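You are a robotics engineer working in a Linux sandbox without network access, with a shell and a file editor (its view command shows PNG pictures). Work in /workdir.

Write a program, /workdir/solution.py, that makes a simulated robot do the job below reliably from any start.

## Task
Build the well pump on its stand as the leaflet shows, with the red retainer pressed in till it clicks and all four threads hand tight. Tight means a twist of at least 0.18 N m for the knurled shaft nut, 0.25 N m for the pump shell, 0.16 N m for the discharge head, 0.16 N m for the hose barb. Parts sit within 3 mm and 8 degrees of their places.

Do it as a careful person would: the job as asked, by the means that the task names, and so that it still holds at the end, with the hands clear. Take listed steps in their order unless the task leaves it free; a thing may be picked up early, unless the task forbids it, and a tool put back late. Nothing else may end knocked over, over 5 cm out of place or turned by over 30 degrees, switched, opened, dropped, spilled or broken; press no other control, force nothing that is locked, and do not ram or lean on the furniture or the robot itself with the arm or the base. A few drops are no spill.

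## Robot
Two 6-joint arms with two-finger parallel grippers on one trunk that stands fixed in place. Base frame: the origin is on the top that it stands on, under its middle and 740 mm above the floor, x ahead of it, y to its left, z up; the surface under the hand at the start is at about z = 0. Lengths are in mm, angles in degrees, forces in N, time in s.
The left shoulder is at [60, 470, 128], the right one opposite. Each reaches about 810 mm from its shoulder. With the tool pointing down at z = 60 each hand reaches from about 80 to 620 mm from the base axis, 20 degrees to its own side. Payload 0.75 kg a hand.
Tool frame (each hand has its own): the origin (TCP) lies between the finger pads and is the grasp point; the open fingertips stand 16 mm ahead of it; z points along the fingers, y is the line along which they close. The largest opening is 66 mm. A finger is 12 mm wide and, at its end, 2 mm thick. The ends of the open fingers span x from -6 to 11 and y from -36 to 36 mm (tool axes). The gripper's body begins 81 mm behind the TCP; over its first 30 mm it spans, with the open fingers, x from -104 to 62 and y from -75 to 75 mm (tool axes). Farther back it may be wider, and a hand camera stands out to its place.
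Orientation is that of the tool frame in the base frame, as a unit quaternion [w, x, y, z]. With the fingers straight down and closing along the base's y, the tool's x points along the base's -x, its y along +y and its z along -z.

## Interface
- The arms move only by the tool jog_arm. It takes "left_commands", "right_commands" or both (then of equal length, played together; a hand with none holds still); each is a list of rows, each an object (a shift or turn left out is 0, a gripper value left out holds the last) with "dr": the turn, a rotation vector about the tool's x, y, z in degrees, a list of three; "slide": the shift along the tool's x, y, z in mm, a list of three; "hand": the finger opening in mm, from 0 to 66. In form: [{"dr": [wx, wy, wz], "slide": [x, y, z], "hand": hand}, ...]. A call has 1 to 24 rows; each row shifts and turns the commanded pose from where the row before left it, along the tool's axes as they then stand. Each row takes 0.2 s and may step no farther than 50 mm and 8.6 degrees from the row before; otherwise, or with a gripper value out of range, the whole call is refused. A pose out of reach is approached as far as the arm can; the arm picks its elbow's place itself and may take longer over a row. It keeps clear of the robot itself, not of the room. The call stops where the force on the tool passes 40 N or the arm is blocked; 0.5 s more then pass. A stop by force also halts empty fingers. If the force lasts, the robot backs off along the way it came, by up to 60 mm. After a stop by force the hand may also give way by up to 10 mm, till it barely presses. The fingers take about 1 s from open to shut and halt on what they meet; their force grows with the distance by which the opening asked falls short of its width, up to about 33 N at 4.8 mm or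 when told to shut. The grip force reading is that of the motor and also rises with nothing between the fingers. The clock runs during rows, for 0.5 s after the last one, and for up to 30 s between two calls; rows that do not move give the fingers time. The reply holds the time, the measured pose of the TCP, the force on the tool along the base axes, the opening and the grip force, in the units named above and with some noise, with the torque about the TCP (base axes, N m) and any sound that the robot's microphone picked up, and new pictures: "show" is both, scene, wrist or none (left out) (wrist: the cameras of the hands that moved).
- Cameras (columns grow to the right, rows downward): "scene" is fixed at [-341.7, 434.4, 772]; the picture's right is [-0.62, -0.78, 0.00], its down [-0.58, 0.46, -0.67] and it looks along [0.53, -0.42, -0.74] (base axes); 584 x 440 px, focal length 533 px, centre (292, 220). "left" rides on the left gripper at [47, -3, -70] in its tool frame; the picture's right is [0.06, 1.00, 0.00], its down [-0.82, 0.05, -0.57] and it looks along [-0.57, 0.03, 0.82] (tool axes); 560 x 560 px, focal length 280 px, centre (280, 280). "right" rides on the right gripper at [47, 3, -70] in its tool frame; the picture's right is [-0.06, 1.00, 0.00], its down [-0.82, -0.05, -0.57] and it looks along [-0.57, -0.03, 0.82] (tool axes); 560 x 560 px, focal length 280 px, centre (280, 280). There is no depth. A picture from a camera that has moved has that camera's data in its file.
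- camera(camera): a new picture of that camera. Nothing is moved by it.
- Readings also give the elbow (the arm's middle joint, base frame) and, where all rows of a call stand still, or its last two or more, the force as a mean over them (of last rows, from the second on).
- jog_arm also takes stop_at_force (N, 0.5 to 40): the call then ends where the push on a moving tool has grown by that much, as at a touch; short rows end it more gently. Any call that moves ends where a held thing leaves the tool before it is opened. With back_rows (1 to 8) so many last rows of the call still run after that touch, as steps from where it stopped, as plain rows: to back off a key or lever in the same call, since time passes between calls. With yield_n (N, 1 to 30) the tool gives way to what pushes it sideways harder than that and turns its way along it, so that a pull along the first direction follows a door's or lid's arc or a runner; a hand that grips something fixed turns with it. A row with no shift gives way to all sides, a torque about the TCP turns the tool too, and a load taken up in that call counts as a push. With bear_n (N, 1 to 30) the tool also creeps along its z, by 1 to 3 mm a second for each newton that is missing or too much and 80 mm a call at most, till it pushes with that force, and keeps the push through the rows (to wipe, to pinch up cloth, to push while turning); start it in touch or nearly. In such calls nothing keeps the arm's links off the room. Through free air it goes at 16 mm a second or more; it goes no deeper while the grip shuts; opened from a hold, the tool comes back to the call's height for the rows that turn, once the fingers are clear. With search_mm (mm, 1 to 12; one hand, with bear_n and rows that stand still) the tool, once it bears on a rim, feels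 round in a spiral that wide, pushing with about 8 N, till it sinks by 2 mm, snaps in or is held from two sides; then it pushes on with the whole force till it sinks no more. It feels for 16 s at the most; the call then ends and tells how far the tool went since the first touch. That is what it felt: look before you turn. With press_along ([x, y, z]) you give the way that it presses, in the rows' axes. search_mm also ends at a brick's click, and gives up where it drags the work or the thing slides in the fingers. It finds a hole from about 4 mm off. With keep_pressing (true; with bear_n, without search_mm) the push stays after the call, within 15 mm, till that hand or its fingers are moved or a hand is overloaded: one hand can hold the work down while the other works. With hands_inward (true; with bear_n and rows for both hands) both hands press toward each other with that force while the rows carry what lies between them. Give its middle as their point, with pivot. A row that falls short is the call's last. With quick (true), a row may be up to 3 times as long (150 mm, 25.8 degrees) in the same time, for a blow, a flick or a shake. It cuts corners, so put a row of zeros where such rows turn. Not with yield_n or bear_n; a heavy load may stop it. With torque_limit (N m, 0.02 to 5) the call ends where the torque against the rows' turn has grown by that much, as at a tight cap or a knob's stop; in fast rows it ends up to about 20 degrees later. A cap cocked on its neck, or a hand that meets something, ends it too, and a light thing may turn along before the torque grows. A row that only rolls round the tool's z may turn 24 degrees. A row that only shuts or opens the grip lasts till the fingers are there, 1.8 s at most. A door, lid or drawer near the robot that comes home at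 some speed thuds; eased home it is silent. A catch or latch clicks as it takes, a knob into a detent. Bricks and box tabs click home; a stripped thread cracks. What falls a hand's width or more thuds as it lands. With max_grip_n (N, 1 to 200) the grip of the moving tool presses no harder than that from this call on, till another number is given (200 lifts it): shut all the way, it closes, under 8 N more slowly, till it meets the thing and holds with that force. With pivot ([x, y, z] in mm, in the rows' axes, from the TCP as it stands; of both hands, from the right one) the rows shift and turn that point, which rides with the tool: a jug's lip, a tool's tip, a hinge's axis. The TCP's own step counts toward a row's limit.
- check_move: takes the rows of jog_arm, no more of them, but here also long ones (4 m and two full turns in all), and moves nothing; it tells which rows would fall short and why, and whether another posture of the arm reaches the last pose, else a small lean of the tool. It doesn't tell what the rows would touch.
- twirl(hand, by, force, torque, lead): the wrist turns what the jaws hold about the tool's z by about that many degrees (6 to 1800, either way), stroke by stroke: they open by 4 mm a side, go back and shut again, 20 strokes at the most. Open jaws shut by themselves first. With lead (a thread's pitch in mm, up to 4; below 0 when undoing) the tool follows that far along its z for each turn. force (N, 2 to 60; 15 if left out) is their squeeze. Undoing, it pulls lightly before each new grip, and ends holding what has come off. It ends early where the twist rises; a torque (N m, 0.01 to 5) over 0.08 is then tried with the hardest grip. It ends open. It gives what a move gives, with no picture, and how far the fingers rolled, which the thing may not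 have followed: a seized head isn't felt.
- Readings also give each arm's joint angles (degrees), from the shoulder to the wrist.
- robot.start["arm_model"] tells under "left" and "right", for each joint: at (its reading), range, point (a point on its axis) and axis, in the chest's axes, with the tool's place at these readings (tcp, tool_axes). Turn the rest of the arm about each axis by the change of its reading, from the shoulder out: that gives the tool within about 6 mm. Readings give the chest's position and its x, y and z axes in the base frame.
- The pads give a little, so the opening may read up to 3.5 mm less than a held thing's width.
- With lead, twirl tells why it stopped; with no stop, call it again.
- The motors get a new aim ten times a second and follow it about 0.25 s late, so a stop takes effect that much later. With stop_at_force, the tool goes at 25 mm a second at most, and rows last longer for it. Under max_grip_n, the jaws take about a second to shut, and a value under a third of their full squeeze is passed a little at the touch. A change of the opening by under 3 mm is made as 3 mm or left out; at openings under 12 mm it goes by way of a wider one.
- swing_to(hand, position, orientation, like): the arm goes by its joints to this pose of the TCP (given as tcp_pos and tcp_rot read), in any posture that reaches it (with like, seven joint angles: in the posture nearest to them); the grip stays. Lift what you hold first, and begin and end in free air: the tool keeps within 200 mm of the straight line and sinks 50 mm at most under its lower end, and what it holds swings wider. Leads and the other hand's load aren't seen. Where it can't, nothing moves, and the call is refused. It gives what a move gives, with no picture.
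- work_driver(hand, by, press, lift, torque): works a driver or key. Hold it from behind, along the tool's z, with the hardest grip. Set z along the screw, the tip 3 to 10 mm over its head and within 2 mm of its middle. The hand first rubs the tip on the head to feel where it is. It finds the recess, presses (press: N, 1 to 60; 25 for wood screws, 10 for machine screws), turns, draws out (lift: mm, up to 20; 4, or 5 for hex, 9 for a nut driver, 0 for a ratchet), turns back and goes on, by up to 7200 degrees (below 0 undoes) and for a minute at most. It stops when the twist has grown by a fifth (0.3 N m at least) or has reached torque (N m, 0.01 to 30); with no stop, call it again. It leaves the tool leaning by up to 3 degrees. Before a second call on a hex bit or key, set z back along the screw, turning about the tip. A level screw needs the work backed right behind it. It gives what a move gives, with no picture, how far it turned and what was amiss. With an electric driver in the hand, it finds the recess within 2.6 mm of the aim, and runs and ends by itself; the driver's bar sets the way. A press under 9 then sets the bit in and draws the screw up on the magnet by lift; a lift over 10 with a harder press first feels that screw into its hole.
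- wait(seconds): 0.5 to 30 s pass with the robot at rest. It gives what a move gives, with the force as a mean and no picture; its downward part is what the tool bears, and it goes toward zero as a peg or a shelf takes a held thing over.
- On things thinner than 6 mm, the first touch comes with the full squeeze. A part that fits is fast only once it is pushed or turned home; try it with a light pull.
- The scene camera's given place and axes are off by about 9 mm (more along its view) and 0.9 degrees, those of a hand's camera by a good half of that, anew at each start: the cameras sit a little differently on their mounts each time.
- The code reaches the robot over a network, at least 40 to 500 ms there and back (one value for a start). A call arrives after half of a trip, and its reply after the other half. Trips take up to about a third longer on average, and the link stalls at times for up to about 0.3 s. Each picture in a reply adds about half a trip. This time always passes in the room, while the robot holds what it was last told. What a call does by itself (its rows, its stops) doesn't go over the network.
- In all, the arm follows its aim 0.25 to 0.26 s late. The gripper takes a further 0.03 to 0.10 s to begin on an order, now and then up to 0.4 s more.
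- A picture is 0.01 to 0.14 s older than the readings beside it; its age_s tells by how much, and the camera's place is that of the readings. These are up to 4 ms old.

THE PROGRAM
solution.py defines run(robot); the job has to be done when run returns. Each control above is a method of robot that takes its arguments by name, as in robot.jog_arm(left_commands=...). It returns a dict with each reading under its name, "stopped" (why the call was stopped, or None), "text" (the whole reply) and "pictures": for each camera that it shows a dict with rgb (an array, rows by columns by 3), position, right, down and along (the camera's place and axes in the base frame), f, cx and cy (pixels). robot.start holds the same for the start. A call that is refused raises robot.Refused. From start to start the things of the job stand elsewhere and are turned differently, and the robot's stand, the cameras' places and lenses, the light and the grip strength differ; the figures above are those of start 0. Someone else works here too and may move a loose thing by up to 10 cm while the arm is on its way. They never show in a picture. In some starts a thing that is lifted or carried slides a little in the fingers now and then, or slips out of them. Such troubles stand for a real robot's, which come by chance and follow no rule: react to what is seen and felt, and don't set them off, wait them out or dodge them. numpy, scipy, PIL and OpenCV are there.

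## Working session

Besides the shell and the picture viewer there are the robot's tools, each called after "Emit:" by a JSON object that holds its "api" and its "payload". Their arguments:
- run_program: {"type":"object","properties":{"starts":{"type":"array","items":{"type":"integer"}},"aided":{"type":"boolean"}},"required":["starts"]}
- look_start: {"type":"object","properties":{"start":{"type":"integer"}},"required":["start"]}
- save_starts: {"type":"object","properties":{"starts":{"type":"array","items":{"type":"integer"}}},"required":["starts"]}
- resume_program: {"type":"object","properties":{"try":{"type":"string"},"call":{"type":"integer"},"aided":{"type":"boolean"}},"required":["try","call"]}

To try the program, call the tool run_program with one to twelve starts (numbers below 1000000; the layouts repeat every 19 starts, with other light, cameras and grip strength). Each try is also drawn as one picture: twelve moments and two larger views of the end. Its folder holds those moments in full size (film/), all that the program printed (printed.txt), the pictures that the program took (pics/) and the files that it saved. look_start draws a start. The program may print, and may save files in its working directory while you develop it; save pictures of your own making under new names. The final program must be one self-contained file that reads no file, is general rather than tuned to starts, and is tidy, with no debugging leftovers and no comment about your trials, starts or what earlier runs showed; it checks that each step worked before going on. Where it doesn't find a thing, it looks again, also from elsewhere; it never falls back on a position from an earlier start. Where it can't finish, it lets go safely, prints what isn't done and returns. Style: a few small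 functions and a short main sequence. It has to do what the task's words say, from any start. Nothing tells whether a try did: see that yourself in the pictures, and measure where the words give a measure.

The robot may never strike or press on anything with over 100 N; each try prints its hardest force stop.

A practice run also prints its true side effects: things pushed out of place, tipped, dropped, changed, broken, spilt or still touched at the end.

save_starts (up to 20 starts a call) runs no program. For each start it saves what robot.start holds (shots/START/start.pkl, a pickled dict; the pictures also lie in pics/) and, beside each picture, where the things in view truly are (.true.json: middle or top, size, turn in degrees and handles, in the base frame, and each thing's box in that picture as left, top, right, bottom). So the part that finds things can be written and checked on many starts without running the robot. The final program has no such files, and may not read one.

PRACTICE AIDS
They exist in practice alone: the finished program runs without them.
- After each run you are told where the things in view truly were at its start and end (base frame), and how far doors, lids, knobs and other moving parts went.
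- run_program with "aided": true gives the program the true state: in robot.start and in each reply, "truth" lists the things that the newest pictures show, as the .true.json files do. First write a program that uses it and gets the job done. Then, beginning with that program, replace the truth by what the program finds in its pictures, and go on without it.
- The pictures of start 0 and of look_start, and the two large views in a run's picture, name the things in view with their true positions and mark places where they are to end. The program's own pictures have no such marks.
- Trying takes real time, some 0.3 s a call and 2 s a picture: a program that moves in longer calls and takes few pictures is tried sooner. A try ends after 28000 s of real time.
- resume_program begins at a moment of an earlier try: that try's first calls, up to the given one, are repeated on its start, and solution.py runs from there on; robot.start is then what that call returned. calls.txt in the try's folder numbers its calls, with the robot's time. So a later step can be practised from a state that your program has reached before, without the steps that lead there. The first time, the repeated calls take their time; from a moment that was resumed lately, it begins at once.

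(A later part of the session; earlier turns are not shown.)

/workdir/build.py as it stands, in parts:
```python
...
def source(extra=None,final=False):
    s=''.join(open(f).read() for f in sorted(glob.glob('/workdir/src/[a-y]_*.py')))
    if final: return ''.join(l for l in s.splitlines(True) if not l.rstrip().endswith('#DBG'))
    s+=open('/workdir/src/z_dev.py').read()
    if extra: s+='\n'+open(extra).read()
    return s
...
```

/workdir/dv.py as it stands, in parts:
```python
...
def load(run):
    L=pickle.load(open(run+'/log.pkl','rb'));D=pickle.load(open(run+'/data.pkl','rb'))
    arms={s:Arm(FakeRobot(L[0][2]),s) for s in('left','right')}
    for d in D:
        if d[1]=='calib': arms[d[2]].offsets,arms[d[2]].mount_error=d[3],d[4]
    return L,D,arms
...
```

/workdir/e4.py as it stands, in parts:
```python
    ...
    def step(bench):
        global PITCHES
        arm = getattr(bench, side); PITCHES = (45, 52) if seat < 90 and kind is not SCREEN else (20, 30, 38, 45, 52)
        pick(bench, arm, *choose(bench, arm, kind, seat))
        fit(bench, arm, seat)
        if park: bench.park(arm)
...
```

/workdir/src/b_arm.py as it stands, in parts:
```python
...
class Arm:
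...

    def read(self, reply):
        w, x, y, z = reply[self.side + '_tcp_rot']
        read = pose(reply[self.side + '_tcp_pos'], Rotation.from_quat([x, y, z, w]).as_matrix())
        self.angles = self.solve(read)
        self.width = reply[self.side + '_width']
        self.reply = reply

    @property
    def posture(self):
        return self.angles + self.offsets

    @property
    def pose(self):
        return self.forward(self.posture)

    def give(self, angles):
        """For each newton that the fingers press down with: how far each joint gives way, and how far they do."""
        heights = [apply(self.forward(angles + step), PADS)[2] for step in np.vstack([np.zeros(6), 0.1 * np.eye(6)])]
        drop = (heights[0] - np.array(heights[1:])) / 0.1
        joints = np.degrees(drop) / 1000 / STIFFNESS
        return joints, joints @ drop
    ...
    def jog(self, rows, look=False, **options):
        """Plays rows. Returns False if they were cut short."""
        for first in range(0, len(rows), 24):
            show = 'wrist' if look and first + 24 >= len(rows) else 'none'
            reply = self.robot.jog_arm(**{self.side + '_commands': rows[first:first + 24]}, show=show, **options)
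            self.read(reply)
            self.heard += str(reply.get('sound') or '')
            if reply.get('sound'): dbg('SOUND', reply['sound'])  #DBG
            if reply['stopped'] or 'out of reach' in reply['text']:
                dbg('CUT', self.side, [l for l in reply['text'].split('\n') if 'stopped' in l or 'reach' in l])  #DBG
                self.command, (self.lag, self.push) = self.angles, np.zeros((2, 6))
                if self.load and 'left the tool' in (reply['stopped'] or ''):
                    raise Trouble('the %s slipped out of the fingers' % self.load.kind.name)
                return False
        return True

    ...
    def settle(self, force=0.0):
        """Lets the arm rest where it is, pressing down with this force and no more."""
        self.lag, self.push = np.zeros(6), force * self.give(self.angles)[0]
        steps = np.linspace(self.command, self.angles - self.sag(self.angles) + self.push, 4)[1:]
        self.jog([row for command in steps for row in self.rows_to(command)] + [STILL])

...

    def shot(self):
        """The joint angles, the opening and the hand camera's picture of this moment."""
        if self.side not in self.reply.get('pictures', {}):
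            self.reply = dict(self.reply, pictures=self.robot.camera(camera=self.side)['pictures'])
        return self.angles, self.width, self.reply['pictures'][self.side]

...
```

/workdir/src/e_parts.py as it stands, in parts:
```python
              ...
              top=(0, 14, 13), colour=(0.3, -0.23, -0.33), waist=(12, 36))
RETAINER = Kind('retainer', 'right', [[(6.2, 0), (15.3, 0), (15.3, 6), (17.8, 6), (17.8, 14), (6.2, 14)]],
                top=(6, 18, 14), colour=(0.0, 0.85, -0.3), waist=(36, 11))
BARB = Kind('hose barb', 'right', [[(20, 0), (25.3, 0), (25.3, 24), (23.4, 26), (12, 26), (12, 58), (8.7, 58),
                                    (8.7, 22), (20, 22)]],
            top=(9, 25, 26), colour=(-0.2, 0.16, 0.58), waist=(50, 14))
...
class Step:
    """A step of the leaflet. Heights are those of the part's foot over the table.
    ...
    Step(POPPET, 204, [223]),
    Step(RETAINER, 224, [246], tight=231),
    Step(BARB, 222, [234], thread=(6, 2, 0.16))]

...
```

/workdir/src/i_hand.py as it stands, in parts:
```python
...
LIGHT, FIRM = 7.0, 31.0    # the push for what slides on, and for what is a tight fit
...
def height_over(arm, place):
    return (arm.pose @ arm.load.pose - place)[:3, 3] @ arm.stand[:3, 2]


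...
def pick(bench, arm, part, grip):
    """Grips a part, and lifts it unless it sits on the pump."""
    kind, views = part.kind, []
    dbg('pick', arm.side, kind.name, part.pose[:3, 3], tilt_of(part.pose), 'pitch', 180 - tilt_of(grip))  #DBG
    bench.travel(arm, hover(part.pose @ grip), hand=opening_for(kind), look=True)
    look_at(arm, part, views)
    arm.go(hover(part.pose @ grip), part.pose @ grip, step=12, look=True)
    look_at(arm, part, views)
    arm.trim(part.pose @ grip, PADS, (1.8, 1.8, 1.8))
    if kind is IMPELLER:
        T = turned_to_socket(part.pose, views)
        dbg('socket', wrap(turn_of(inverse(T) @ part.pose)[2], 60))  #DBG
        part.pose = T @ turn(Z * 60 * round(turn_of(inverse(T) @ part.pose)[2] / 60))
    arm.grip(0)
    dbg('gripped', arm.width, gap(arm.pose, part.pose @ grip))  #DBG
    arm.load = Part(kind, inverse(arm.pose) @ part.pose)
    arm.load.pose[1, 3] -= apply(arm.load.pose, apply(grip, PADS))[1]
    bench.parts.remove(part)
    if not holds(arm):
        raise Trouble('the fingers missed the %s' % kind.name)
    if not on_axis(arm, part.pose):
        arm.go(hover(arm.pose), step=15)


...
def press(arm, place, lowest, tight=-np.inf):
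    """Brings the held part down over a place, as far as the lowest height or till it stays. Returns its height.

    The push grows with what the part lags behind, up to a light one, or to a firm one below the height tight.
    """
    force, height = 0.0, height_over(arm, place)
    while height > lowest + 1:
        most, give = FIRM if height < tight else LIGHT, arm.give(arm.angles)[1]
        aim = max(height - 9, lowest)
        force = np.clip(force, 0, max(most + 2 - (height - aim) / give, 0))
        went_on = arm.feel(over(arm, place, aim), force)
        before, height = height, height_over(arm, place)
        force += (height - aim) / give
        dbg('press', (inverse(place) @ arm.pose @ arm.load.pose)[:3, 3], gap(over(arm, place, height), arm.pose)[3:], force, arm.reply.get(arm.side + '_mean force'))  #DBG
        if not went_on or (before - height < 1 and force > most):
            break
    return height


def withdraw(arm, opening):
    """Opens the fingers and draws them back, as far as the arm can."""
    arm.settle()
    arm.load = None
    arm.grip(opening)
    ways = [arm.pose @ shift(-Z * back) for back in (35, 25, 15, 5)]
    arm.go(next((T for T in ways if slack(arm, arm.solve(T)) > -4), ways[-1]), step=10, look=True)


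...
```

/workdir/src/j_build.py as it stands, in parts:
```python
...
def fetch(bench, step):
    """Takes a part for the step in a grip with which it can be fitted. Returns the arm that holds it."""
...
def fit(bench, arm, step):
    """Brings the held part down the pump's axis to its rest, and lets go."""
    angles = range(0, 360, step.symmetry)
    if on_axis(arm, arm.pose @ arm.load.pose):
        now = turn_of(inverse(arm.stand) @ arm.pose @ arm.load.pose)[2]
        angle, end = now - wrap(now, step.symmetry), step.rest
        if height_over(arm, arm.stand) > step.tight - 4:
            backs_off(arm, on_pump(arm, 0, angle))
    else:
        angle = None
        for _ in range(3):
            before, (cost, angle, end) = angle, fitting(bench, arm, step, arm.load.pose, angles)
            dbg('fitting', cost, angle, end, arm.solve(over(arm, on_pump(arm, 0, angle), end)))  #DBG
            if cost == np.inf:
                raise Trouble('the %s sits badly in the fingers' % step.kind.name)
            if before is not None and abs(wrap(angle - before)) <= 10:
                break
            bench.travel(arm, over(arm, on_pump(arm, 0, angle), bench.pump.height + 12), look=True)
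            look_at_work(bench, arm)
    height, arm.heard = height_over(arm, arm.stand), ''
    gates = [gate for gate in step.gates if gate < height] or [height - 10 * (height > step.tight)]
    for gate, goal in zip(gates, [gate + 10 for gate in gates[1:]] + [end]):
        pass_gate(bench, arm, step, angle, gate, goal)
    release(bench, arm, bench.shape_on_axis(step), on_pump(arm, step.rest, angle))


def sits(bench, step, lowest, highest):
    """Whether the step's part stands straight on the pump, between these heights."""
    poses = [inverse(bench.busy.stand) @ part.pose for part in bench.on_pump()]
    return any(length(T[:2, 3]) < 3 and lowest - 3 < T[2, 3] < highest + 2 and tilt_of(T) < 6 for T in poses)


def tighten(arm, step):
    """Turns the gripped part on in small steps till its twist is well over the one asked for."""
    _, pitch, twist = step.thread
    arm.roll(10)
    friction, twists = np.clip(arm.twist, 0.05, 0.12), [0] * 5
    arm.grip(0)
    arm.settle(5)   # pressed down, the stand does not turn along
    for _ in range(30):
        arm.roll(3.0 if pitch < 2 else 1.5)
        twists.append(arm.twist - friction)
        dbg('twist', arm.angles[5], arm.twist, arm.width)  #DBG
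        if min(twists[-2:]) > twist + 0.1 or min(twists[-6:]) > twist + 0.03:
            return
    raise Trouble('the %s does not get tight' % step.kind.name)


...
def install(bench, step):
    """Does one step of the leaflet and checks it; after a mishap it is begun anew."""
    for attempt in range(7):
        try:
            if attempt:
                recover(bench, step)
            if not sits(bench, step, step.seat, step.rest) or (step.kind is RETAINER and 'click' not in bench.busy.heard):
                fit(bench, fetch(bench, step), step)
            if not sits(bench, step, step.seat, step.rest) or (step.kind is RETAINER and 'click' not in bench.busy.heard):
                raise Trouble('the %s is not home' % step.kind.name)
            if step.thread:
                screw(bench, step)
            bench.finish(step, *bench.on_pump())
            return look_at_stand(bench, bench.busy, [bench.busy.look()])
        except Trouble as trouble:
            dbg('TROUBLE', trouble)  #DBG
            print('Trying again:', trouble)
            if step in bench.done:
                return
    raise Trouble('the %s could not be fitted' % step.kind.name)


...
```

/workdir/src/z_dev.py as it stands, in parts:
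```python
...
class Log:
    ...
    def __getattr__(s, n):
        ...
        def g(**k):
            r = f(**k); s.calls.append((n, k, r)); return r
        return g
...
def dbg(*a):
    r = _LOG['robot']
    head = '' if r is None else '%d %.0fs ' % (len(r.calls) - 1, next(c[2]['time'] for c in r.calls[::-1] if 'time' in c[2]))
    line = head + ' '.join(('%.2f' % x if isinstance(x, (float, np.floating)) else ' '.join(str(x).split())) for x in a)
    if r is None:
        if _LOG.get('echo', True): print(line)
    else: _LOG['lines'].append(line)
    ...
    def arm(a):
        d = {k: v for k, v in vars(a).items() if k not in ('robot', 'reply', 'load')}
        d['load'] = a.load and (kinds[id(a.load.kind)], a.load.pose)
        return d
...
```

View /workdir/tmp/m.png

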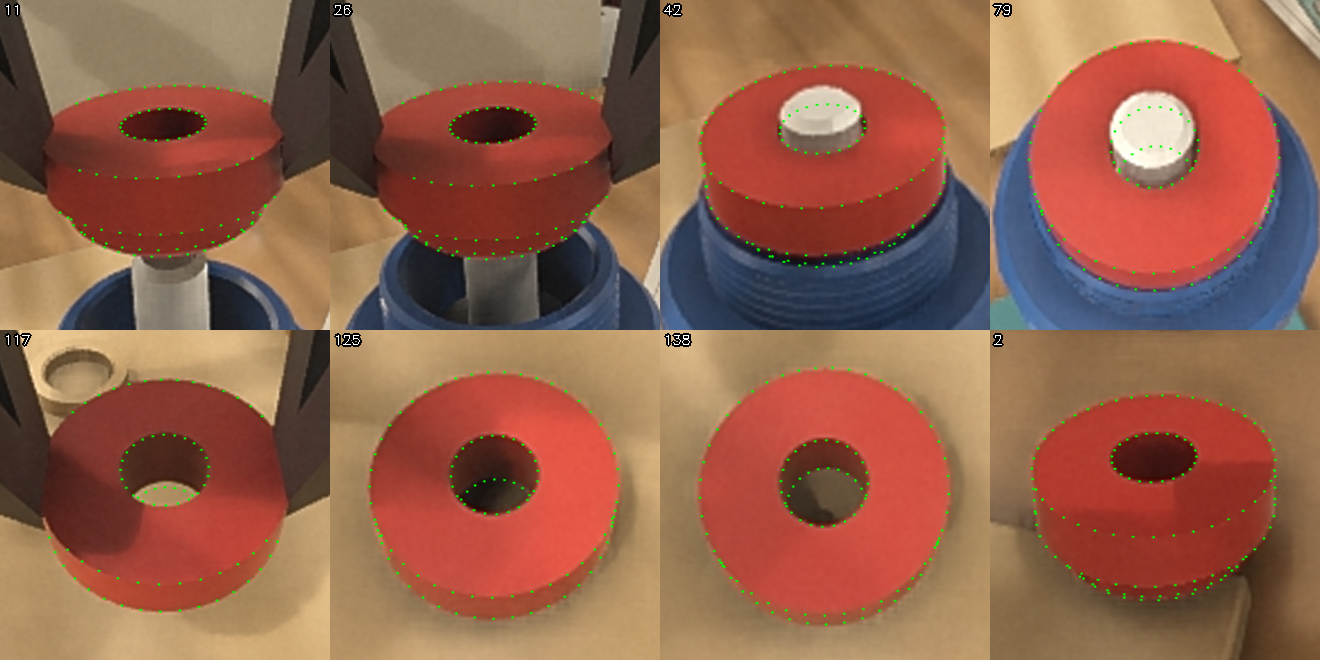

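```bash
cd /workdir && export OMP_NUM_THREADS=1 && python - <<'E'
import pickle
L=pickle.load(open('runs/033_start0/log.pkl','rb'))
print({t['name']:t['size'] for c in L for t in c[2].get('truth',[])})
def sub(p,a,b):
    s=open(p).read();assert a in s,(p,a);open(p,'w').write(s.replace(a,b))
sub('src/e_parts.py',"""[[(6.2, 0), (15.3, 0), (15.3, 6), (17.8, 6), (17.8, 14), (6.2, 14)]],
                top=(6, 18, 14), colour=(0.0, 0.85, -0.3), waist=(36, 11))""","""[[(8, 0), (14.3, 0), (15.8, 2), (15.8, 6), (18.5, 6), (18.5, 14), (6.5, 14),
                                       (6.5, 2)]],
                top=(6, 18, 14), colour=(0.0, 0.85, -0.3), waist=(37, 11))""")
sub('src/e_parts.py',"Step(RETAINER, 224, [246], tight=231)","Step(RETAINER, 226, [244], tight=230)")
sub('src/e_parts.py',"Step(BARB, 222, [234], thread=(6, 2, 0.16))","Step(BARB, 220, [240], thread=(6, 2, 0.16))")
sub('src/b_arm.py',"""            self.heard += str(reply.get('sound') or '')
            if reply.get('sound'): dbg('SOUND', reply['sound'])  #DBG
""","""            self.heard += str(reply.get('heard') or '')
            if reply.get('heard'): dbg('SOUND', reply['heard'])  #DBG
""")
sub('src/b_arm.py',"""    def shot(self):""","""    @property
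    def clicked(self):
        \"\"\"Whether a catch was heard to take, and not to come out again.\"\"\"
        return max(self.heard.rfind('snap'), self.heard.rfind('click')) > self.heard.rfind('pop')

    def shot(self):""")
sub('src/i_hand.py',"while height > lowest + 1:","while height > lowest + 1 and not arm.clicked:")
sub('src/i_hand.py',"aim = max(height - 9, lowest)","aim = max(height - np.clip((LIGHT + 2) * give, 5, 9), lowest)")
sub('src/i_hand.py',"""    arm.settle()
    arm.load = None""","""    arm.settle(5)
    arm.load = None""")
sub('src/i_hand.py',"""    kind, views = part.kind, []
""","""    kind, views, arm.heard = part.kind, [], ''
""")
sub('src/j_build.py',"height, arm.heard = height_over(arm, arm.stand), ''","height = height_over(arm, arm.stand)")
sub('src/j_build.py',"""            if not sits(bench, step, step.seat, step.rest) or (step.kind is RETAINER and 'click' not in bench.busy.heard):
                fit(bench, fetch(bench, step), step)
            if not sits(bench, step, step.seat, step.rest) or (step.kind is RETAINER and 'click' not in bench.busy.heard):
""","""            if not in_place(bench, step):
                fit(bench, fetch(bench, step), step)
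            if not in_place(bench, step):
""")
sub('src/j_build.py',"""def tighten(""","""def in_place(bench, step):
    return sits(bench, step, step.seat, step.rest) and (step.kind is not RETAINER or any(a.clicked for a in bench.arms))


def tighten(""")
sub('src/z_dev.py',"""            r = f(**k); s.calls.append((n, k, r)); return r""","""            r = f(**k); s.calls.append((n, k, r)); return r""")
E
cat > tr.py <<'E'
"""tr.py RUN name [lo hi]: truth of a thing merged with dbg lines"""
import pickle,sys,re
run,name=sys.argv[1:3];lo,hi=map(int,(sys.argv[3:5] or (0,99999)))
L=pickle.load(open(run+'/log.pkl','rb'));out=[];last=None
for i,(n,k,r) in enumerate(L):
    T=r.get('truth',[]);st=[t for t in T if t['name']=='pump stand']
    t=[t for t in T if name in t['name']]
    if t and st:
        t=min(t,key=lambda t:abs(t['centre'][0]-st[0]['centre'][0])+abs(t['centre'][1]-st[0]['centre'][1])-t['centre'][2])
        s='   T %g %g z%g yaw%g tilt%s | stand yaw %g'%(t['centre'][0]-st[0]['centre'][0],t['centre'][1]-st[0]['centre'][1],t['centre'][2]-t['size'][2]/2,t['yaw'],t.get('tilt'),st[0]['yaw'])
        if s!=last: out.append((i,1,'%d%s'%(i,s)));last=s
for l in open(run+'/dbg.txt'): out.append((int(l.split()[0]),0,l.rstrip()[:170]))
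for i,_,s in sorted(out,key=lambda x:x[:2]):
    if lo<=i<=hi: print(s)
E
python build.py -r runs/032_start0 retainer -o 477
```

```text
{'pump stand': [120.0, 120.0, 186.0], 'inlet screen': [56.0, 56.0, 26.0], 'valve poppet': [28.0, 28.0, 42.0], 'knurled shaft nut': [28.0, 28.0, 12.0], 'pump shell': [56.0, 56.0, 156.0], 'discharge head': [56.0, 56.0, 42.0], 'valve retainer': [37.0, 37.0, 14.0], 'hose barb': [51.0, 48.0, 58.0], 'stage board': [250.0, 300.0, 8.0], 'well pump leaflet': [420.0, 193.0, 265.0], 'casing board': [180.0, 270.0, 14.0]}
resume at call 496
```

Emit:
{"api": "resume_program", "payload": {"try": "032_start0", "call": 496, "aided": true}}

```text
start 0: the program ran to its end; ended at 1297 s after 246 calls; force stops 2, the hardest at 44 N; side effects: none; picture: runs/034_start0/film.png
truly, at the start (base frame, mm): pump stand middle [195.0, -36.0, 93.0], turned -82.0 degrees; impeller middle [95.0, 284.0, 18.0], turned 66.0 degrees; diffuser middle [243.0, 352.0, 17.0], turned 162.0 degrees; impeller middle [97.0, 215.0, 18.0], turned -90.0 degrees; diffuser middle [247.0, 215.0, 19.0], turned -90.0 degrees; impeller middle [114.0, 119.0, 18.0], turned 12.0 degrees; diffuser middle [247.0, 133.0, 19.0], turned -90.0 degrees; impeller middle [29.0, 321.0, 18.0], turned -173.0 degrees; diffuser middle [173.0, 297.0, 19.0], turned -90.0 degrees; impeller middle [23.0, 215.0, 18.0], turned -90.0 degrees; diffuser middle [173.0, 215.0, 19.0], turned -90.0 degrees; inlet screen middle [61.0, -181.0, 21.0], turned -61.0 degrees; bearing sleeve middle [173.0, 160.0, 14.0], turned 19.0 degrees; valve poppet middle [129.0, -181.0, 29.0], turned -89.0 degrees; knurled shaft nut middle [-12.0, 127.0, 14.0], turned 169.0 degrees; pump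 shell middle [220.0, -269.0, 86.0], turned -89.0 degrees
truly, at the end (base frame, mm): pump stand middle [195.0, -37.0, 93.0], turned -90.0 degrees; inlet screen middle [195.0, -37.0, 31.0], turned -22.0 degrees; pump shell middle [195.0, -37.0, 122.0], turned -99.0 degrees; discharge head middle [195.0, -37.0, 211.0], turned -90.0 degrees; hose barb middle [195.0, -37.0, 249.0], turned -68.0 degrees; casing board middle [130.0, -225.0, 7.0], turned -89.0 degrees; stage board middle [135.0, 215.0, 4.0], turned -90.0 degrees; well pump leaflet middle [453.0, -58.0, 133.0], turned -76.0 degrees
Trying again: the retainer does not go on
```

```bash
cd /workdir && n=$(grep -m1 "s17" runs/034_start0/dbg.txt | cut -d' ' -f1); python tr.py runs/034_start0 retainer 0 $n | grep -v -E "trim|look" | cut -c1-130; python tr.py runs/034_start0 barb $n 999 | cut -c1-130 | grep -v trim | head -120
```

```text
0 890s ===== s16 retainer
0 890s fetch 14.06
0 890s pick right retainer [ 8.68 -320.27 7.52] 24.36 pitch 38.00
0   T -182 -289 z5 yaw-44 tilt25 | stand yaw -89
6 904s gripped 33.10 [-0.45 1.19 1.52 0.32 0.08 -0.33]
6   T -183 -290 z5 yaw-43 tilt24 | stand yaw -89
7 905s fitting 2.74 320 226 [73.63 5.79 89.88 -2.62 46.51 4.11]
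7   T -190 -293 z51 yaw-43 tilt24 | stand yaw -89
8   T -164 -86 z234 yaw155 tilt28 | stand yaw -89
9 914s load [-0.45 0.61 0.99 0.04 -1.33 -0.04] 0.73 33.10
9 914s stand [-0.04 -0.81 0.47] 0.50
9 914s fitting 2.86 320 226 [73.26 6.17 88.8 -1.74 48.5 2.87]
9   T 0 1 z253 yaw94 tilt1 | stand yaw -89
10   T -1 0 z249 yaw94 tilt0 | stand yaw -89
11   T 2 0 z250 yaw94 tilt1 | stand yaw -89
12   T 1 0 z250 yaw94 tilt0 | stand yaw -89
13 920s press [ 1.33 -0.57 241.28] [ 0.13 -0.15 0.38] 0.10 [1.27, 2.77, 0.87]
13   T 0 1 z241 yaw95 tilt0 | stand yaw -89
14 921s press [ 0.07 -0.22 233.48] [0.27 0.22 0.01] 0.68 [0.82, 3.24, 1.71]
14   T 1 0 z233 yaw94 tilt0 | stand yaw -89
15 923s press [ 0.4 -0.6 228.38] [0.53 0.23 0.12] 2.59 [-0.69, -4.71, 7.68]
15   T 1 0 z228 yaw94 tilt1 | stand yaw -89
16 924s press [ 0.47 -0.6 228.29] [ 1.11 -0.07 -0.04] 6.63 [-0.32, -3.03, 11.74]
17 926s press [ 0.48 -0.46 228.19] [ 1.11 -0.07 -0.04] 10.59 [1.41, 1.95, 13.47]
18 928s press [ 0.51 -0.4 228.19] [ 1.05 -0.12 -0.16] 14.54 [3.09, 5.1, 17.6]
19 929s press [ 0.53 -0.19 228.08] [ 0.93 -0.07 0.04] 18.45 [3.0, 5.95, 20.15]
20 931s press [ 0.54 -0.08 228.08] [0.98 0.11 0.01] 22.37 [4.18, 10.18, 24.16]
21 932s press [ 0.11 0.19 228.08] [ 0.78 0. -0.12] 26.29 [4.17, 10.47, 27.04]
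22 934s press [ 0.13 0.45 228.08] [0.8 0.11 0.09] 30.22 [4.92, 12.23, 31.91]
22   T 0 -1 z228 yaw94 tilt1 | stand yaw -89
23 935s press [ -0.03 0.67 228.08] [0.63 0.16 0.01] 33.00 [5.06, 11.74, 34.13]
23 935s CAUGHT 228.08 226
25   T 0 0 z239 yaw94 tilt1 | stand yaw -89
26 938s load [ 0.16 0.03 -0.27 0.04 -0.13 -0.03] 0.62 33.10
26 938s stand [-0.09 0.02 -0.63] 0.48
27   T 1 1 z235 yaw94 tilt1 | stand yaw -89
28   T 1 0 z233 yaw94 tilt0 | stand yaw -89
29 943s press [ 0.19 -0.27 228.22] [ 0.18 -0.05 -0.14] 1.97 [-0.88, -2.99, 8.22]
29   T 1 0 z228 yaw93 tilt0 | stand yaw -89
30 944s press [ 0.23 -0.28 228.11] [ 1.23 -0.45 -0.2 ] 5.95 [-1.23, 0.16, 11.81]
30   T 1 0 z228 yaw93 tilt1 | stand yaw -89
31 946s press [ 0.23 -0.16 228.11] [ 1.26 -0.29 -0.15] 9.86 [0.48, 4.29, 14.41]
32 947s press [ 0.31 -0.06 228.01] [ 1.2 -0.02 -0.14] 13.73 [1.29, 5.92, 17.35]
33 949s press [ 0.01 0.52 228.21] [ 0.84 -0.15 -0.13] 17.70 [2.15, 8.32, 19.71]
33   T 0 -1 z228 yaw93 tilt1 | stand yaw -89
34 950s press [ 0.08 0.59 228.21] [ 0.84 -0.15 -0.13] 21.69 [3.8, 10.6, 24.51]
35 952s press [ -0.29 0.97 228.21] [ 0.75 -0.03 -0.17] 25.68 [3.07, 11.86, 28.68]
35   T 0 0 z228 yaw93 tilt1 | stand yaw -89
36 954s press [ -0.45 1.29 228.11] [ 0.63 0.15 -0.13] 29.64 [3.53, 12.94, 32.44]
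37 954s CUT right ['stopped in row 3 (right hand): the force on the tool passed its limit at 44 N (the readings are from after the
37 954s press [ -0.13 0.52 229.11] [ 0.87 0.06 -0.23] 33.49 None
37 954s CAUGHT 229.11 226
37   T 0 -1 z229 yaw93 tilt1 | stand yaw -89
38   T 0 -1 z230 yaw93 tilt1 | stand yaw -89
39   T 1 0 z247 yaw94 tilt1 | stand yaw -89
40 958s load [-0.17 -0.47 -0.19 0.01 -0.01 -0. ] 0.70 33.10
40 958s stand [ 0.01 -0.09 0.05] 0.47
41   T 1 0 z242 yaw94 tilt1 | stand yaw -89
42   T 2 -1 z235 yaw94 tilt1 | stand yaw -89
43   T 1 0 z235 yaw94 tilt1 | stand yaw -89
44 963s press [ -1.12 0.74 231.66] [ 0.28 -0.48 0.02] 2.34 [0.39, 0.78, 2.18]
44   T 2 -1 z231 yaw94 tilt1 | stand yaw -89
45 964s press [ 0.35 1.3 228.66] [ 0.54 0.02 -0.05] 5.27 [-0.57, 0.96, 6.53]
45   T 0 -1 z228 yaw94 tilt1 | stand yaw -89
46 966s press [ 0.38 1.19 228.56] [ 0.78 -0.12 0. ] 9.45 [-1.15, 2.12, 11.82]
47 968s press [ 0.39 1.33 228.45] [ 0.77 -0.16 0.16] 13.57 [0.41, 6.47, 14.97]
48 969s press [ 0.33 1.41 228.36] [ 0.79 -0.07 -0.15] 17.64 [1.84, 8.93, 19.17]
49 971s press [ 0.21 1.71 228.46] [ 0.76 -0.09 -0.06] 21.76 [2.81, 10.75, 21.73]
50 972s press [ -0.54 2.82 228.66] [ 0.43 -0.01 -0.15] 25.98 [2.79, 10.91, 25.74]
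51 974s press [ -1.54 3.98 228.75] [ 0.34 0.56 -0.22] 30.28 [3.31, 12.08, 31.28]
51   T 0 -3 z229 yaw93 tilt1 | stand yaw -89
52 976s press [ -1.97 4.85 228.96] [-0.01 0.61 -0.22] 33.10 [5.3, 13.85, 35.54]
52 976s CAUGHT 228.96 226
52   T 0 -3 z229 yaw93 tilt0 | stand yaw -89
54   T 2 -3 z244 yaw93 tilt0 | stand yaw -89
55 979s load [ 0.2 0.23 0.06 0.29 -0.07 -0.22] 0.67 33.10
55 979s stand [-0. -0.1 -0.29] 0.49
56   T -1 -2 z239 yaw93 tilt1 | stand yaw -89
57   T -1 -1 z237 yaw93 tilt1 | stand yaw -89
58   T -1 0 z236 yaw93 tilt1 | stand yaw -89
59 984s press [ -1.81 0.07 230.9 ] [ 0.23 -0.3 -0.02] 1.81 [-0.33, 0.55, 1.4]
59   T 1 -1 z231 yaw93 tilt1 | stand yaw -89
60 986s press [ -1.07 -0.04 228.7 ] [ 0.87 -0.26 -0.23] 5.14 [0.65, -0.05, 7.69]
60   T 0 -1 z228 yaw93 tilt1 | stand yaw -89
61 987s press [ -1.11 -0.02 228.6 ] [ 1.01 -0.33 -0.07] 9.33 [1.36, 1.64, 11.72]
62 989s press [ -1.02 0.18 228.5 ] [ 1. -0.37 0.09] 13.45 [2.87, 5.27, 13.64]
63 990s press [ -1.07 0.19 228.5 ] [ 0.92 -0.39 -0.1 ] 17.58 [3.34, 7.66, 16.96]
64 992s press [ -1.24 0.53 228.5 ] [ 0.73 -0.25 0.12] 21.71 [4.6, 11.16, 22.56]
64   T 0 0 z228 yaw93 tilt1 | stand yaw -89
65 994s press [ -1.84 1.19 228.5 ] [ 0.52 -0.13 0.14] 25.86 [4.56, 12.36, 27.58]
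65   T 0 -1 z228 yaw93 tilt1 | stand yaw -89
66 995s press [ -2.29 2.07 228.6 ] [ 0.34 -0.08 0.06] 30.08 [5.28, 13.6, 31.53]
66   T 0 -2 z228 yaw93 tilt1 | stand yaw -89
67 997s press [ -3.13 3.03 228.9 ] [-0.07 0.07 0.09] 33.15 [5.49, 12.38, 33.75]
67 997s CAUGHT 228.90 226
67   T 0 -2 z229 yaw93 tilt0 | stand yaw -89
68   T 0 -2 z229 yaw93 tilt1 | stand yaw -89
69   T 0 -3 z243 yaw93 tilt0 | stand yaw -89
70 1000s load [ 0.1 -0.01 0.01 -0.07 -0.18 0.05] 0.65 33.10
70 1000s stand [-0.09 -0.09 1.39] 0.46
71   T 1 -1 z238 yaw95 tilt1 | stand yaw -89
72   T 1 1 z235 yaw95 tilt1 | stand yaw -89
73 1004s press [ -0.27 0.25 230.61] [ 0.2 -0.18 0.09] 2.31 [-1.06, -5.43, 8.55]
73   T 0 1 z230 yaw95 tilt1 | stand yaw -89
74 1006s press [ 0.01 0.26 230.51] [ 0.63 -0.1 -0.11] 6.68 [-0.68, -6.37, 12.43]
75 1008s press [ -0.13 0.51 230.31] [ 0.9 -0.22 -0.14] 8.90 [-0.39, -3.99, 14.22]
75 1008s CAUGHT 230.31 226
76   T 0 -1 z229 yaw95 tilt1 | stand yaw -89
77   T 0 1 z240 yaw95 tilt0 | stand yaw -89
78 1011s load [-0.18 0.21 -0.11 0.09 -0.18 -0.06] 0.65 33.10
78 1011s stand [-0.03 0.2 1.44] 0.48
79   T 1 0 z236 yaw96 tilt0 | stand yaw -89
80   T 1 -1 z233 yaw96 tilt1 | stand yaw -89
81   T 2 0 z234 yaw96 tilt0 | stand yaw -89
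82   T 1 -1 z234 yaw96 tilt1 | stand yaw -89
83 1017s press [ 0.57 -0.73 228.61] [ 0.42 -0.23 -0. ] 1.74 [0.39, 0.52, 4.94]
83   T 1 0 z228 yaw96 tilt1 | stand yaw -89
84 1019s press [ 0.56 -0.78 228.41] [ 0.99 -0.62 0.16] 5.87 [-2.29, -5.78, 13.96]
85 1020s press [ 0.67 -0.75 228.41] [ 1.1 -0.39 0.24] 9.97 [-0.67, -0.42, 15.78]
86 1022s press [ 0.66 -0.58 228.31] [ 1. -0.57 0. ] 14.01 [0.14, 3.97, 17.81]
87 1023s press [ 0.67 -0.53 228.31] [ 0.9 -0.5 0.11] 18.06 [1.54, 8.17, 21.58]
88 1025s press [ 0.67 -0.53 228.21] [ 0.9 -0.5 0.11] 22.07 [1.74, 8.81, 26.17]
89 1026s press [ 0.4 -0.06 228.31] [ 0.81 -0.57 0.08] 26.12 [2.28, 9.46, 28.95]
89   T 0 0 z228 yaw96 tilt1 | stand yaw -89
90 1028s press [ 0.43 0.12 228.31] [ 0.75 -0.48 0.1 ] 30.19 [3.2, 13.31, 35.03]
91 1030s press [ 0.23 0.47 228.31] [ 0.5 -0.39 0.2 ] 33.00 [3.44, 13.84, 36.61]
91 1030s CAUGHT 228.31 226
93   T -1 0 z236 yaw96 tilt0 | stand yaw -89
94 1033s load [ 0.26 -0.42 -0.49 -0.05 0.1 0.04] 0.65 33.10
94 1033s stand [ 0.05 -0.25 -3.01] 0.47
95   T 0 3 z232 yaw94 tilt0 | stand yaw -89
96   T 1 3 z232 yaw93 tilt0 | stand yaw -89
97   T 0 3 z232 yaw93 tilt0 | stand yaw -89
98   T 1 4 z232 yaw93 tilt0 | stand yaw -89
99   T 0 3 z232 yaw92 tilt1 | stand yaw -89
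100 1040s press [ 1.42 0.05 232.44] [0.76 0.1 0.22] 4.36 [-4.87, -5.97, 10.26]
100   T 1 3 z232 yaw93 tilt1 | stand yaw -89
101 1042s press [ 1.07 0.65 232.43] [1.03 0.35 0.16] 8.74 [-4.63, -3.34, 14.6]
101 1042s CAUGHT 232.43 226
102   T 1 3 z231 yaw93 tilt1 | stand yaw -89
103   T 5 3 z241 yaw93 tilt0 | stand yaw -89
104 1045s load [-0.22 0.21 0.77 -0.02 -0.26 0.01] 0.66 33.10
104 1045s stand [ 0.03 -0.16 1.07] 0.45
105   T 2 -1 z235 yaw94 tilt0 | stand yaw -89
106   T 2 -1 z237 yaw94 tilt0 | stand yaw -89
107   T -2 -2 z237 yaw94 tilt1 | stand yaw -89
108   T -1 -1 z238 yaw94 tilt1 | stand yaw -89
109 1051s press [ -1.16 -2.03 230.69] [ 0.52 -0.32 0.06] 0.75 [-0.07, 1.24, 2.88]
109   T 1 0 z230 yaw94 tilt1 | stand yaw -89
110 1052s press [ -0.63 -2.29 228.48] [ 0.87 -0.24 0.2 ] 4.09 [-1.57, -1.16, 9.07]
110   T 1 1 z228 yaw94 tilt1 | stand yaw -89
111 1054s press [ -0.57 -2.21 228.38] [ 1.05 -0.25 0.12] 8.21 [-0.8, -0.34, 12.82]
112 1056s press [ -0.57 -2.13 228.38] [ 1.14 -0.36 0.17] 12.31 [0.55, 4.36, 16.33]
113 1057s press [ -0.66 -1.85 228.28] [ 0.96 -0.31 0.09] 16.35 [1.42, 8.1, 17.57]
113   T 1 0 z228 yaw94 tilt1 | stand yaw -89
114 1059s press [ -0.71 -1.77 228.28] [ 0.97 -0.27 -0.07] 20.41 [1.74, 9.43, 21.51]
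115 1060s press [ -0.68 -1.68 228.19] [ 0.84 -0.09 -0.02] 24.42 [3.22, 10.54, 25.04]
116 1062s press [ -1.16 -1.06 228.19] [ 0.64 -0.06 -0.01] 28.45 [3.88, 14.46, 32.4]
116   T 1 -1 z228 yaw94 tilt1 | stand yaw -89
117 1063s CUT right ['stopped in row 5 (right hand): the force on the tool passed its limit at 42 N (the readings are from after t
117 1063s press [ -0.63 -1.67 229.09] [ 0.91 0.01 -0.06] 32.93 [4.26, 16.31, 36.16]
117 1063s CAUGHT 229.09 226
117   T 0 0 z229 yaw94 tilt1 | stand yaw -89
118   T 0 -1 z231 yaw94 tilt1 | stand yaw -89
119   T -1 -2 z244 yaw94 tilt0 | stand yaw -89
120 1066s load [ 0.11 0.18 -0.14 -0.07 0.03 0.05] 0.67 33.10
120 1066s stand [-0.19 0.07 1.79] 0.46
121   T 1 -1 z241 yaw96 tilt1 | stand yaw -89
122   T 2 -1 z237 yaw96 tilt1 | stand yaw -89
123   T 1 -3 z235 yaw96 tilt0 | stand yaw -89
124   T 2 -1 z237 yaw95 tilt1 | stand yaw -89
125   T 2 -1 z238 yaw96 tilt1 | stand yaw -89
126 1073s press [ -0.36 0.1 232.3 ] [ 0.53 -0.55 0.51] 1.57 [-0.32, 0.47, 0.91]
126   T 2 -1 z232 yaw96 tilt1 | stand yaw -89
127 1075s press [ 1.79 0.32 228.5 ] [ 0.59 -0.33 0.32] 4.13 [-0.06, -1.0, 5.06]
127   T 0 0 z228 yaw96 tilt1 | stand yaw -89
128 1076s press [ 1.77 0.22 228.4 ] [ 1.01 -0.29 0.28] 8.26 [-0.94, -0.36, 10.02]
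129 1078s press [ 1.72 0.29 228.3 ] [ 1.04 -0.27 0.19] 12.32 [-0.34, 3.73, 14.07]
130 1080s press [ 1.81 0.41 228.2 ] [ 0.95 -0.2 0.3 ] 16.34 [-0.28, 6.01, 16.26]
131 1081s press [ 1.84 0.47 228.2 ] [ 0.86 -0.27 0.27] 20.35 [0.84, 8.7, 20.61]
132 1083s press [ 1.89 0.5 228.1 ] [ 0.89 -0.37 0.33] 24.33 [1.64, 11.39, 25.74]
133 1084s press [ 1.63 0.8 228.2 ] [ 0.66 -0.42 0.3 ] 28.35 [2.12, 12.36, 28.39]
134 1086s press [ 1.14 1.68 228.4 ] [ 0.41 -0.1 0.22] 32.48 [2.36, 12.63, 33.23]
134 1086s CAUGHT 228.40 226
134   T 0 -2 z228 yaw96 tilt1 | stand yaw -89
135   T 0 0 z229 yaw96 tilt1 | stand yaw -89
136   T 3 -1 z241 yaw96 tilt1 | stand yaw -89
137 1089s load [ 0.1 0.03 -0.15 -0.04 0.19 0.03] 0.68 33.10
137 1089s stand [-0.05 -0.02 -0.11] 0.52
138   T 0 2 z239 yaw96 tilt1 | stand yaw -89
139   T -1 3 z233 yaw96 tilt0 | stand yaw -89
140 1093s press [ 1.04 -1.6 232.25] [ 1.41 -0.04 0.2 ] 4.15 [-1.15, -2.36, 9.6]
140   T -1 4 z232 yaw96 tilt2 | stand yaw -89
141 1095s press [ 1. -1.43 232.25] [ 1.51 -0.07 -0.06] 8.49 [0.86, -0.22, 12.41]
141 1095s CAUGHT 232.25 226
143   T -1 3 z243 yaw96 tilt1 | stand yaw -89
144 1098s load [-0.15 -0.1 0.08 -0.26 -0.02 0.19] 0.66 33.10
144 1098s stand [ 0.07 -0.05 4.78] 0.44
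144 1098s TROUBLE the retainer does not go on
146   T -1 1 z253 yaw96 tilt0 | stand yaw -89
147 1103s set down [ 130. -260. -0.5] 0.00
147   T 1 1 z257 yaw96 tilt0 | stand yaw -89
148   T -64 -211 z78 yaw12 tilt4 | stand yaw -89
149 1109s load [-0.11 -1.04 0.78 0.19 -0.31 -0.12] 0.73 33.10
149   T -66 -218 z44 yaw8 tilt1 | stand yaw -89
150   T -60 -222 z24 yaw8 tilt0 | stand yaw -89
151 1112s press [-0.08 0.84 14.03] [-0.01 -0.07 0.09] -0.64 [0.38, 0.94, 1.2]
151   T -63 -221 z14 yaw8 tilt0 | stand yaw -89
152 1114s press [0.32 1.07 7.96] [-0.12 -0.06 0.06] 2.55 [-3.74, -1.05, 12.61]
152   T -62 -221 z8 yaw8 tilt0 | stand yaw -89
153 1116s press [1.73 0.47 7.64] [ 0.1 -0.8 -0.06] 8.65 [-8.12, -5.48, 30.37]
153   T -61 -220 z8 yaw8 tilt0 | stand yaw -89
154   T -62 -220 z8 yaw8 tilt0 | stand yaw -89
156 1120s released retainer [-0.99 -0.56 0.23 -0.29 0.59 0. ] 0.80
168 1157s stand [ 0.03 0.43 -6.81] 0.56
168 1157s fetch 4.20
168 1157s pick right retainer [ 129.06 -258.32 8.44] 3.70 pitch 0.00
171 1164s gripped 33.30 [-0.06 1.38 0.07 0.2 1.64 0.46]
171   T -64 -221 z8 yaw15 tilt1 | stand yaw -89
172 1166s fitting 3.07 190 226 [ 73.37 32.96 45.25 -1.27 103.11 -6.88]
172   T -66 -221 z54 yaw15 tilt1 | stand yaw -89
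173 1169s load [-0.5 0.67 0.79 -0.25 -0.68 -0.02] 0.67 33.30
173 1169s stand [0.13 0.51 0.03] 0.75
173 1169s fitting 3.39 190 226 [ 73.45 33.68 43.98 -1.61 104.31 -6.91]
173   T 1 0 z255 yaw-30 tilt0 | stand yaw -89
174   T 0 1 z250 yaw-30 tilt1 | stand yaw -89
175   T 0 -1 z247 yaw-30 tilt1 | stand yaw -89
176   T 0 2 z250 yaw-30 tilt1 | stand yaw -89
177   T 1 0 z251 yaw-30 tilt1 | stand yaw -89
178 1175s press [ 0.57 0.48 239.24] [-0.38 0.21 0.11] -2.08 [1.36, 6.08, 2.64]
178   T 1 1 z240 yaw-30 tilt1 | stand yaw -89
179 1177s press [ -0.74 0.57 229.1 ] [-0.23 0.03 -0.04] -0.99 [2.19, 5.85, 2.68]
179   T -1 1 z230 yaw-30 tilt1 | stand yaw -89
180 1179s press [ -0.14 0.21 226.7 ] [ 0.72 -0.37 -0.02] 5.71 [1.58, 4.82, 7.67]
180   T 0 0 z227 yaw-30 tilt1 | stand yaw -89
181 1180s press [ -0.15 0.25 226.37] [ 1.07 -0.06 -0.02] 11.17 [0.9, 2.71, 16.07]
182 1182s press [ -0.3 0.03 226.18] [ 0.97 -0.3 0.14] 16.45 [1.47, 2.48, 18.45]
183 1184s SOUND snap
183 1184s press [ 0.03 0.82 225.17] [ 1.05 -0.22 0.06] 20.88 [2.55, 2.35, 23.02]
183   T 0 0 z226 yaw-30 tilt0 | stand yaw -89
184   T 0 0 z226 yaw-31 tilt0 | stand yaw -89
186 1188s released retainer [-0.75 -0.76 1.39 -0.87 1.9 0.19] 0.63
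186 1188s stand [-0.32 -0.19 0.13] 0.64
186 1188s ===== s17 hose barb
186 1188s fetch 3.24
186 1188s pick right hose barb [ 216.41 -181.88 7.64] 0.47 pitch 0.00
186 1188s route 15 19
186 1188s released retainer [-0.75 -0.76 1.39 -0.87 1.9 0.19] 0.63
186 1188s stand [-0.32 -0.19 0.13] 0.64
186 1188s ===== s17 hose barb
186 1188s fetch 3.24
186 1188s pick right hose barb [ 216.41 -181.88 7.64] 0.47 pitch 0.00
186 1188s route 15 19
187 1193s look hose barb [ 0.72 0.36 -0.53 -0.37 -0.44 0. ] 0.56
188 1195s look hose barb [ 0.12 -0.03 0.05 0.02 0.2 -0. ] 0.50
189 1197s gripped 49.00 [ 1.58 0.95 1.57 0.23 -0.05 0.19]
189   T 24 -143 z8 yaw-89 tilt0 | stand yaw -89
190 1199s fitting 2.02 190 226 [ 72.78 32.38 45.84 0.05 102.39 2.37]
190   T 23 -143 z51 yaw-88 tilt0 | stand yaw -89
191   T 102 -43 z288 yaw-79 tilt16 | stand yaw -89
192 1206s load [-0.62 0.15 0.29 0.03 -0.02 0. ] 0.46 48.70
192 1206s stand [ 0.1 -0.06 -0.07] 0.74
192 1206s fitting 2.02 190 226 [ 72.73 32.25 45.99 0.09 102.39 2.4 ]
192   T -2 1 z257 yaw-77 tilt0 | stand yaw -89
193   T 2 1 z244 yaw-77 tilt1 | stand yaw -89
194   T -1 0 z244 yaw-78 tilt1 | stand yaw -89
195   T 1 0 z244 yaw-77 tilt1 | stand yaw -89
196   T 0 -1 z244 yaw-77 tilt1 | stand yaw -89
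197   T -1 1 z244 yaw-77 tilt1 | stand yaw -89
198 1214s press [ -0.24 1.19 234.3 ] [-0.19 0.03 0.16] -0.22 [1.94, 6.23, 0.23]
198   T -1 1 z234 yaw-77 tilt0 | stand yaw -89
199 1215s press [ 0.9 0.32 227.27] [-0.01 -0.41 0. ] 1.70 [0.99, 6.04, 0.84]
199   T 0 1 z227 yaw-74 tilt3 | stand yaw -89
200 1217s press [ 0.87 0.15 226.22] [ 0.56 -0.42 -0.09] 7.02 [1.7, 5.16, 5.46]
200   T 0 0 z226 yaw-73 tilt0 | stand yaw -89
201 1218s press [ 0.87 0.15 226.22] [ 0.56 -0.41 0.16] 9.00 [-0.4, 0.9, 7.49]
204 1223s released hose barb [ 0.11 -0.49 0.7 -0.31 0.28 0.16] 0.53
205 1224s on thread [ -0.07 0.29 226.55] 0.79 0.46
211 1235s stroke [ -0.53 1.21 238.86] 157.40 50.80 0.07
211   T 0 0 z225 yaw-32 tilt0 | stand yaw -89
215 1249s stroke [ -0.59 -0.7 238.11] 159.96 48.70 0.08
215   T 0 0 z223 yaw16 tilt0 | stand yaw -89
219 1259s stroke [ -0.52 1.94 236.97] 159.99 48.40 0.10
219   T 0 0 z221 yaw55 tilt0 | stand yaw -89
225 1271s CUT right ['stopped in row 7 (right hand): the torque grew by the amount asked; the commanded pose is now the measured o
225 1271s stroke [ -0.67 0.46 236.83] -49.51 48.40 -0.25
225   T 0 0 z220 yaw-60 tilt0 | stand yaw -90
233 1279s on thread [ -0.51 1.33 220.43] 0.88 0.56
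237 1284s twist -32.34 0.26 50.80
238 1285s twist -31.04 0.26 50.80
238   T 0 0 z220 yaw-62 tilt0 | stand yaw -90
239 1286s twist -29.72 0.30 50.80
239   T 0 0 z220 yaw-63 tilt0 | stand yaw -90
240 1287s twist -28.25 0.31 50.80
240   T 0 0 z220 yaw-65 tilt0 | stand yaw -90
241 1288s twist -26.60 0.34 50.80
241   T 0 0 z220 yaw-66 tilt0 | stand yaw -90
242 1290s twist -25.22 0.34 50.80
242   T 0 0 z220 yaw-68 tilt0 | stand yaw -90
245 1294s stand [ 0.74 -1. -1.22] 0.66
245 1294s ===== s18
```

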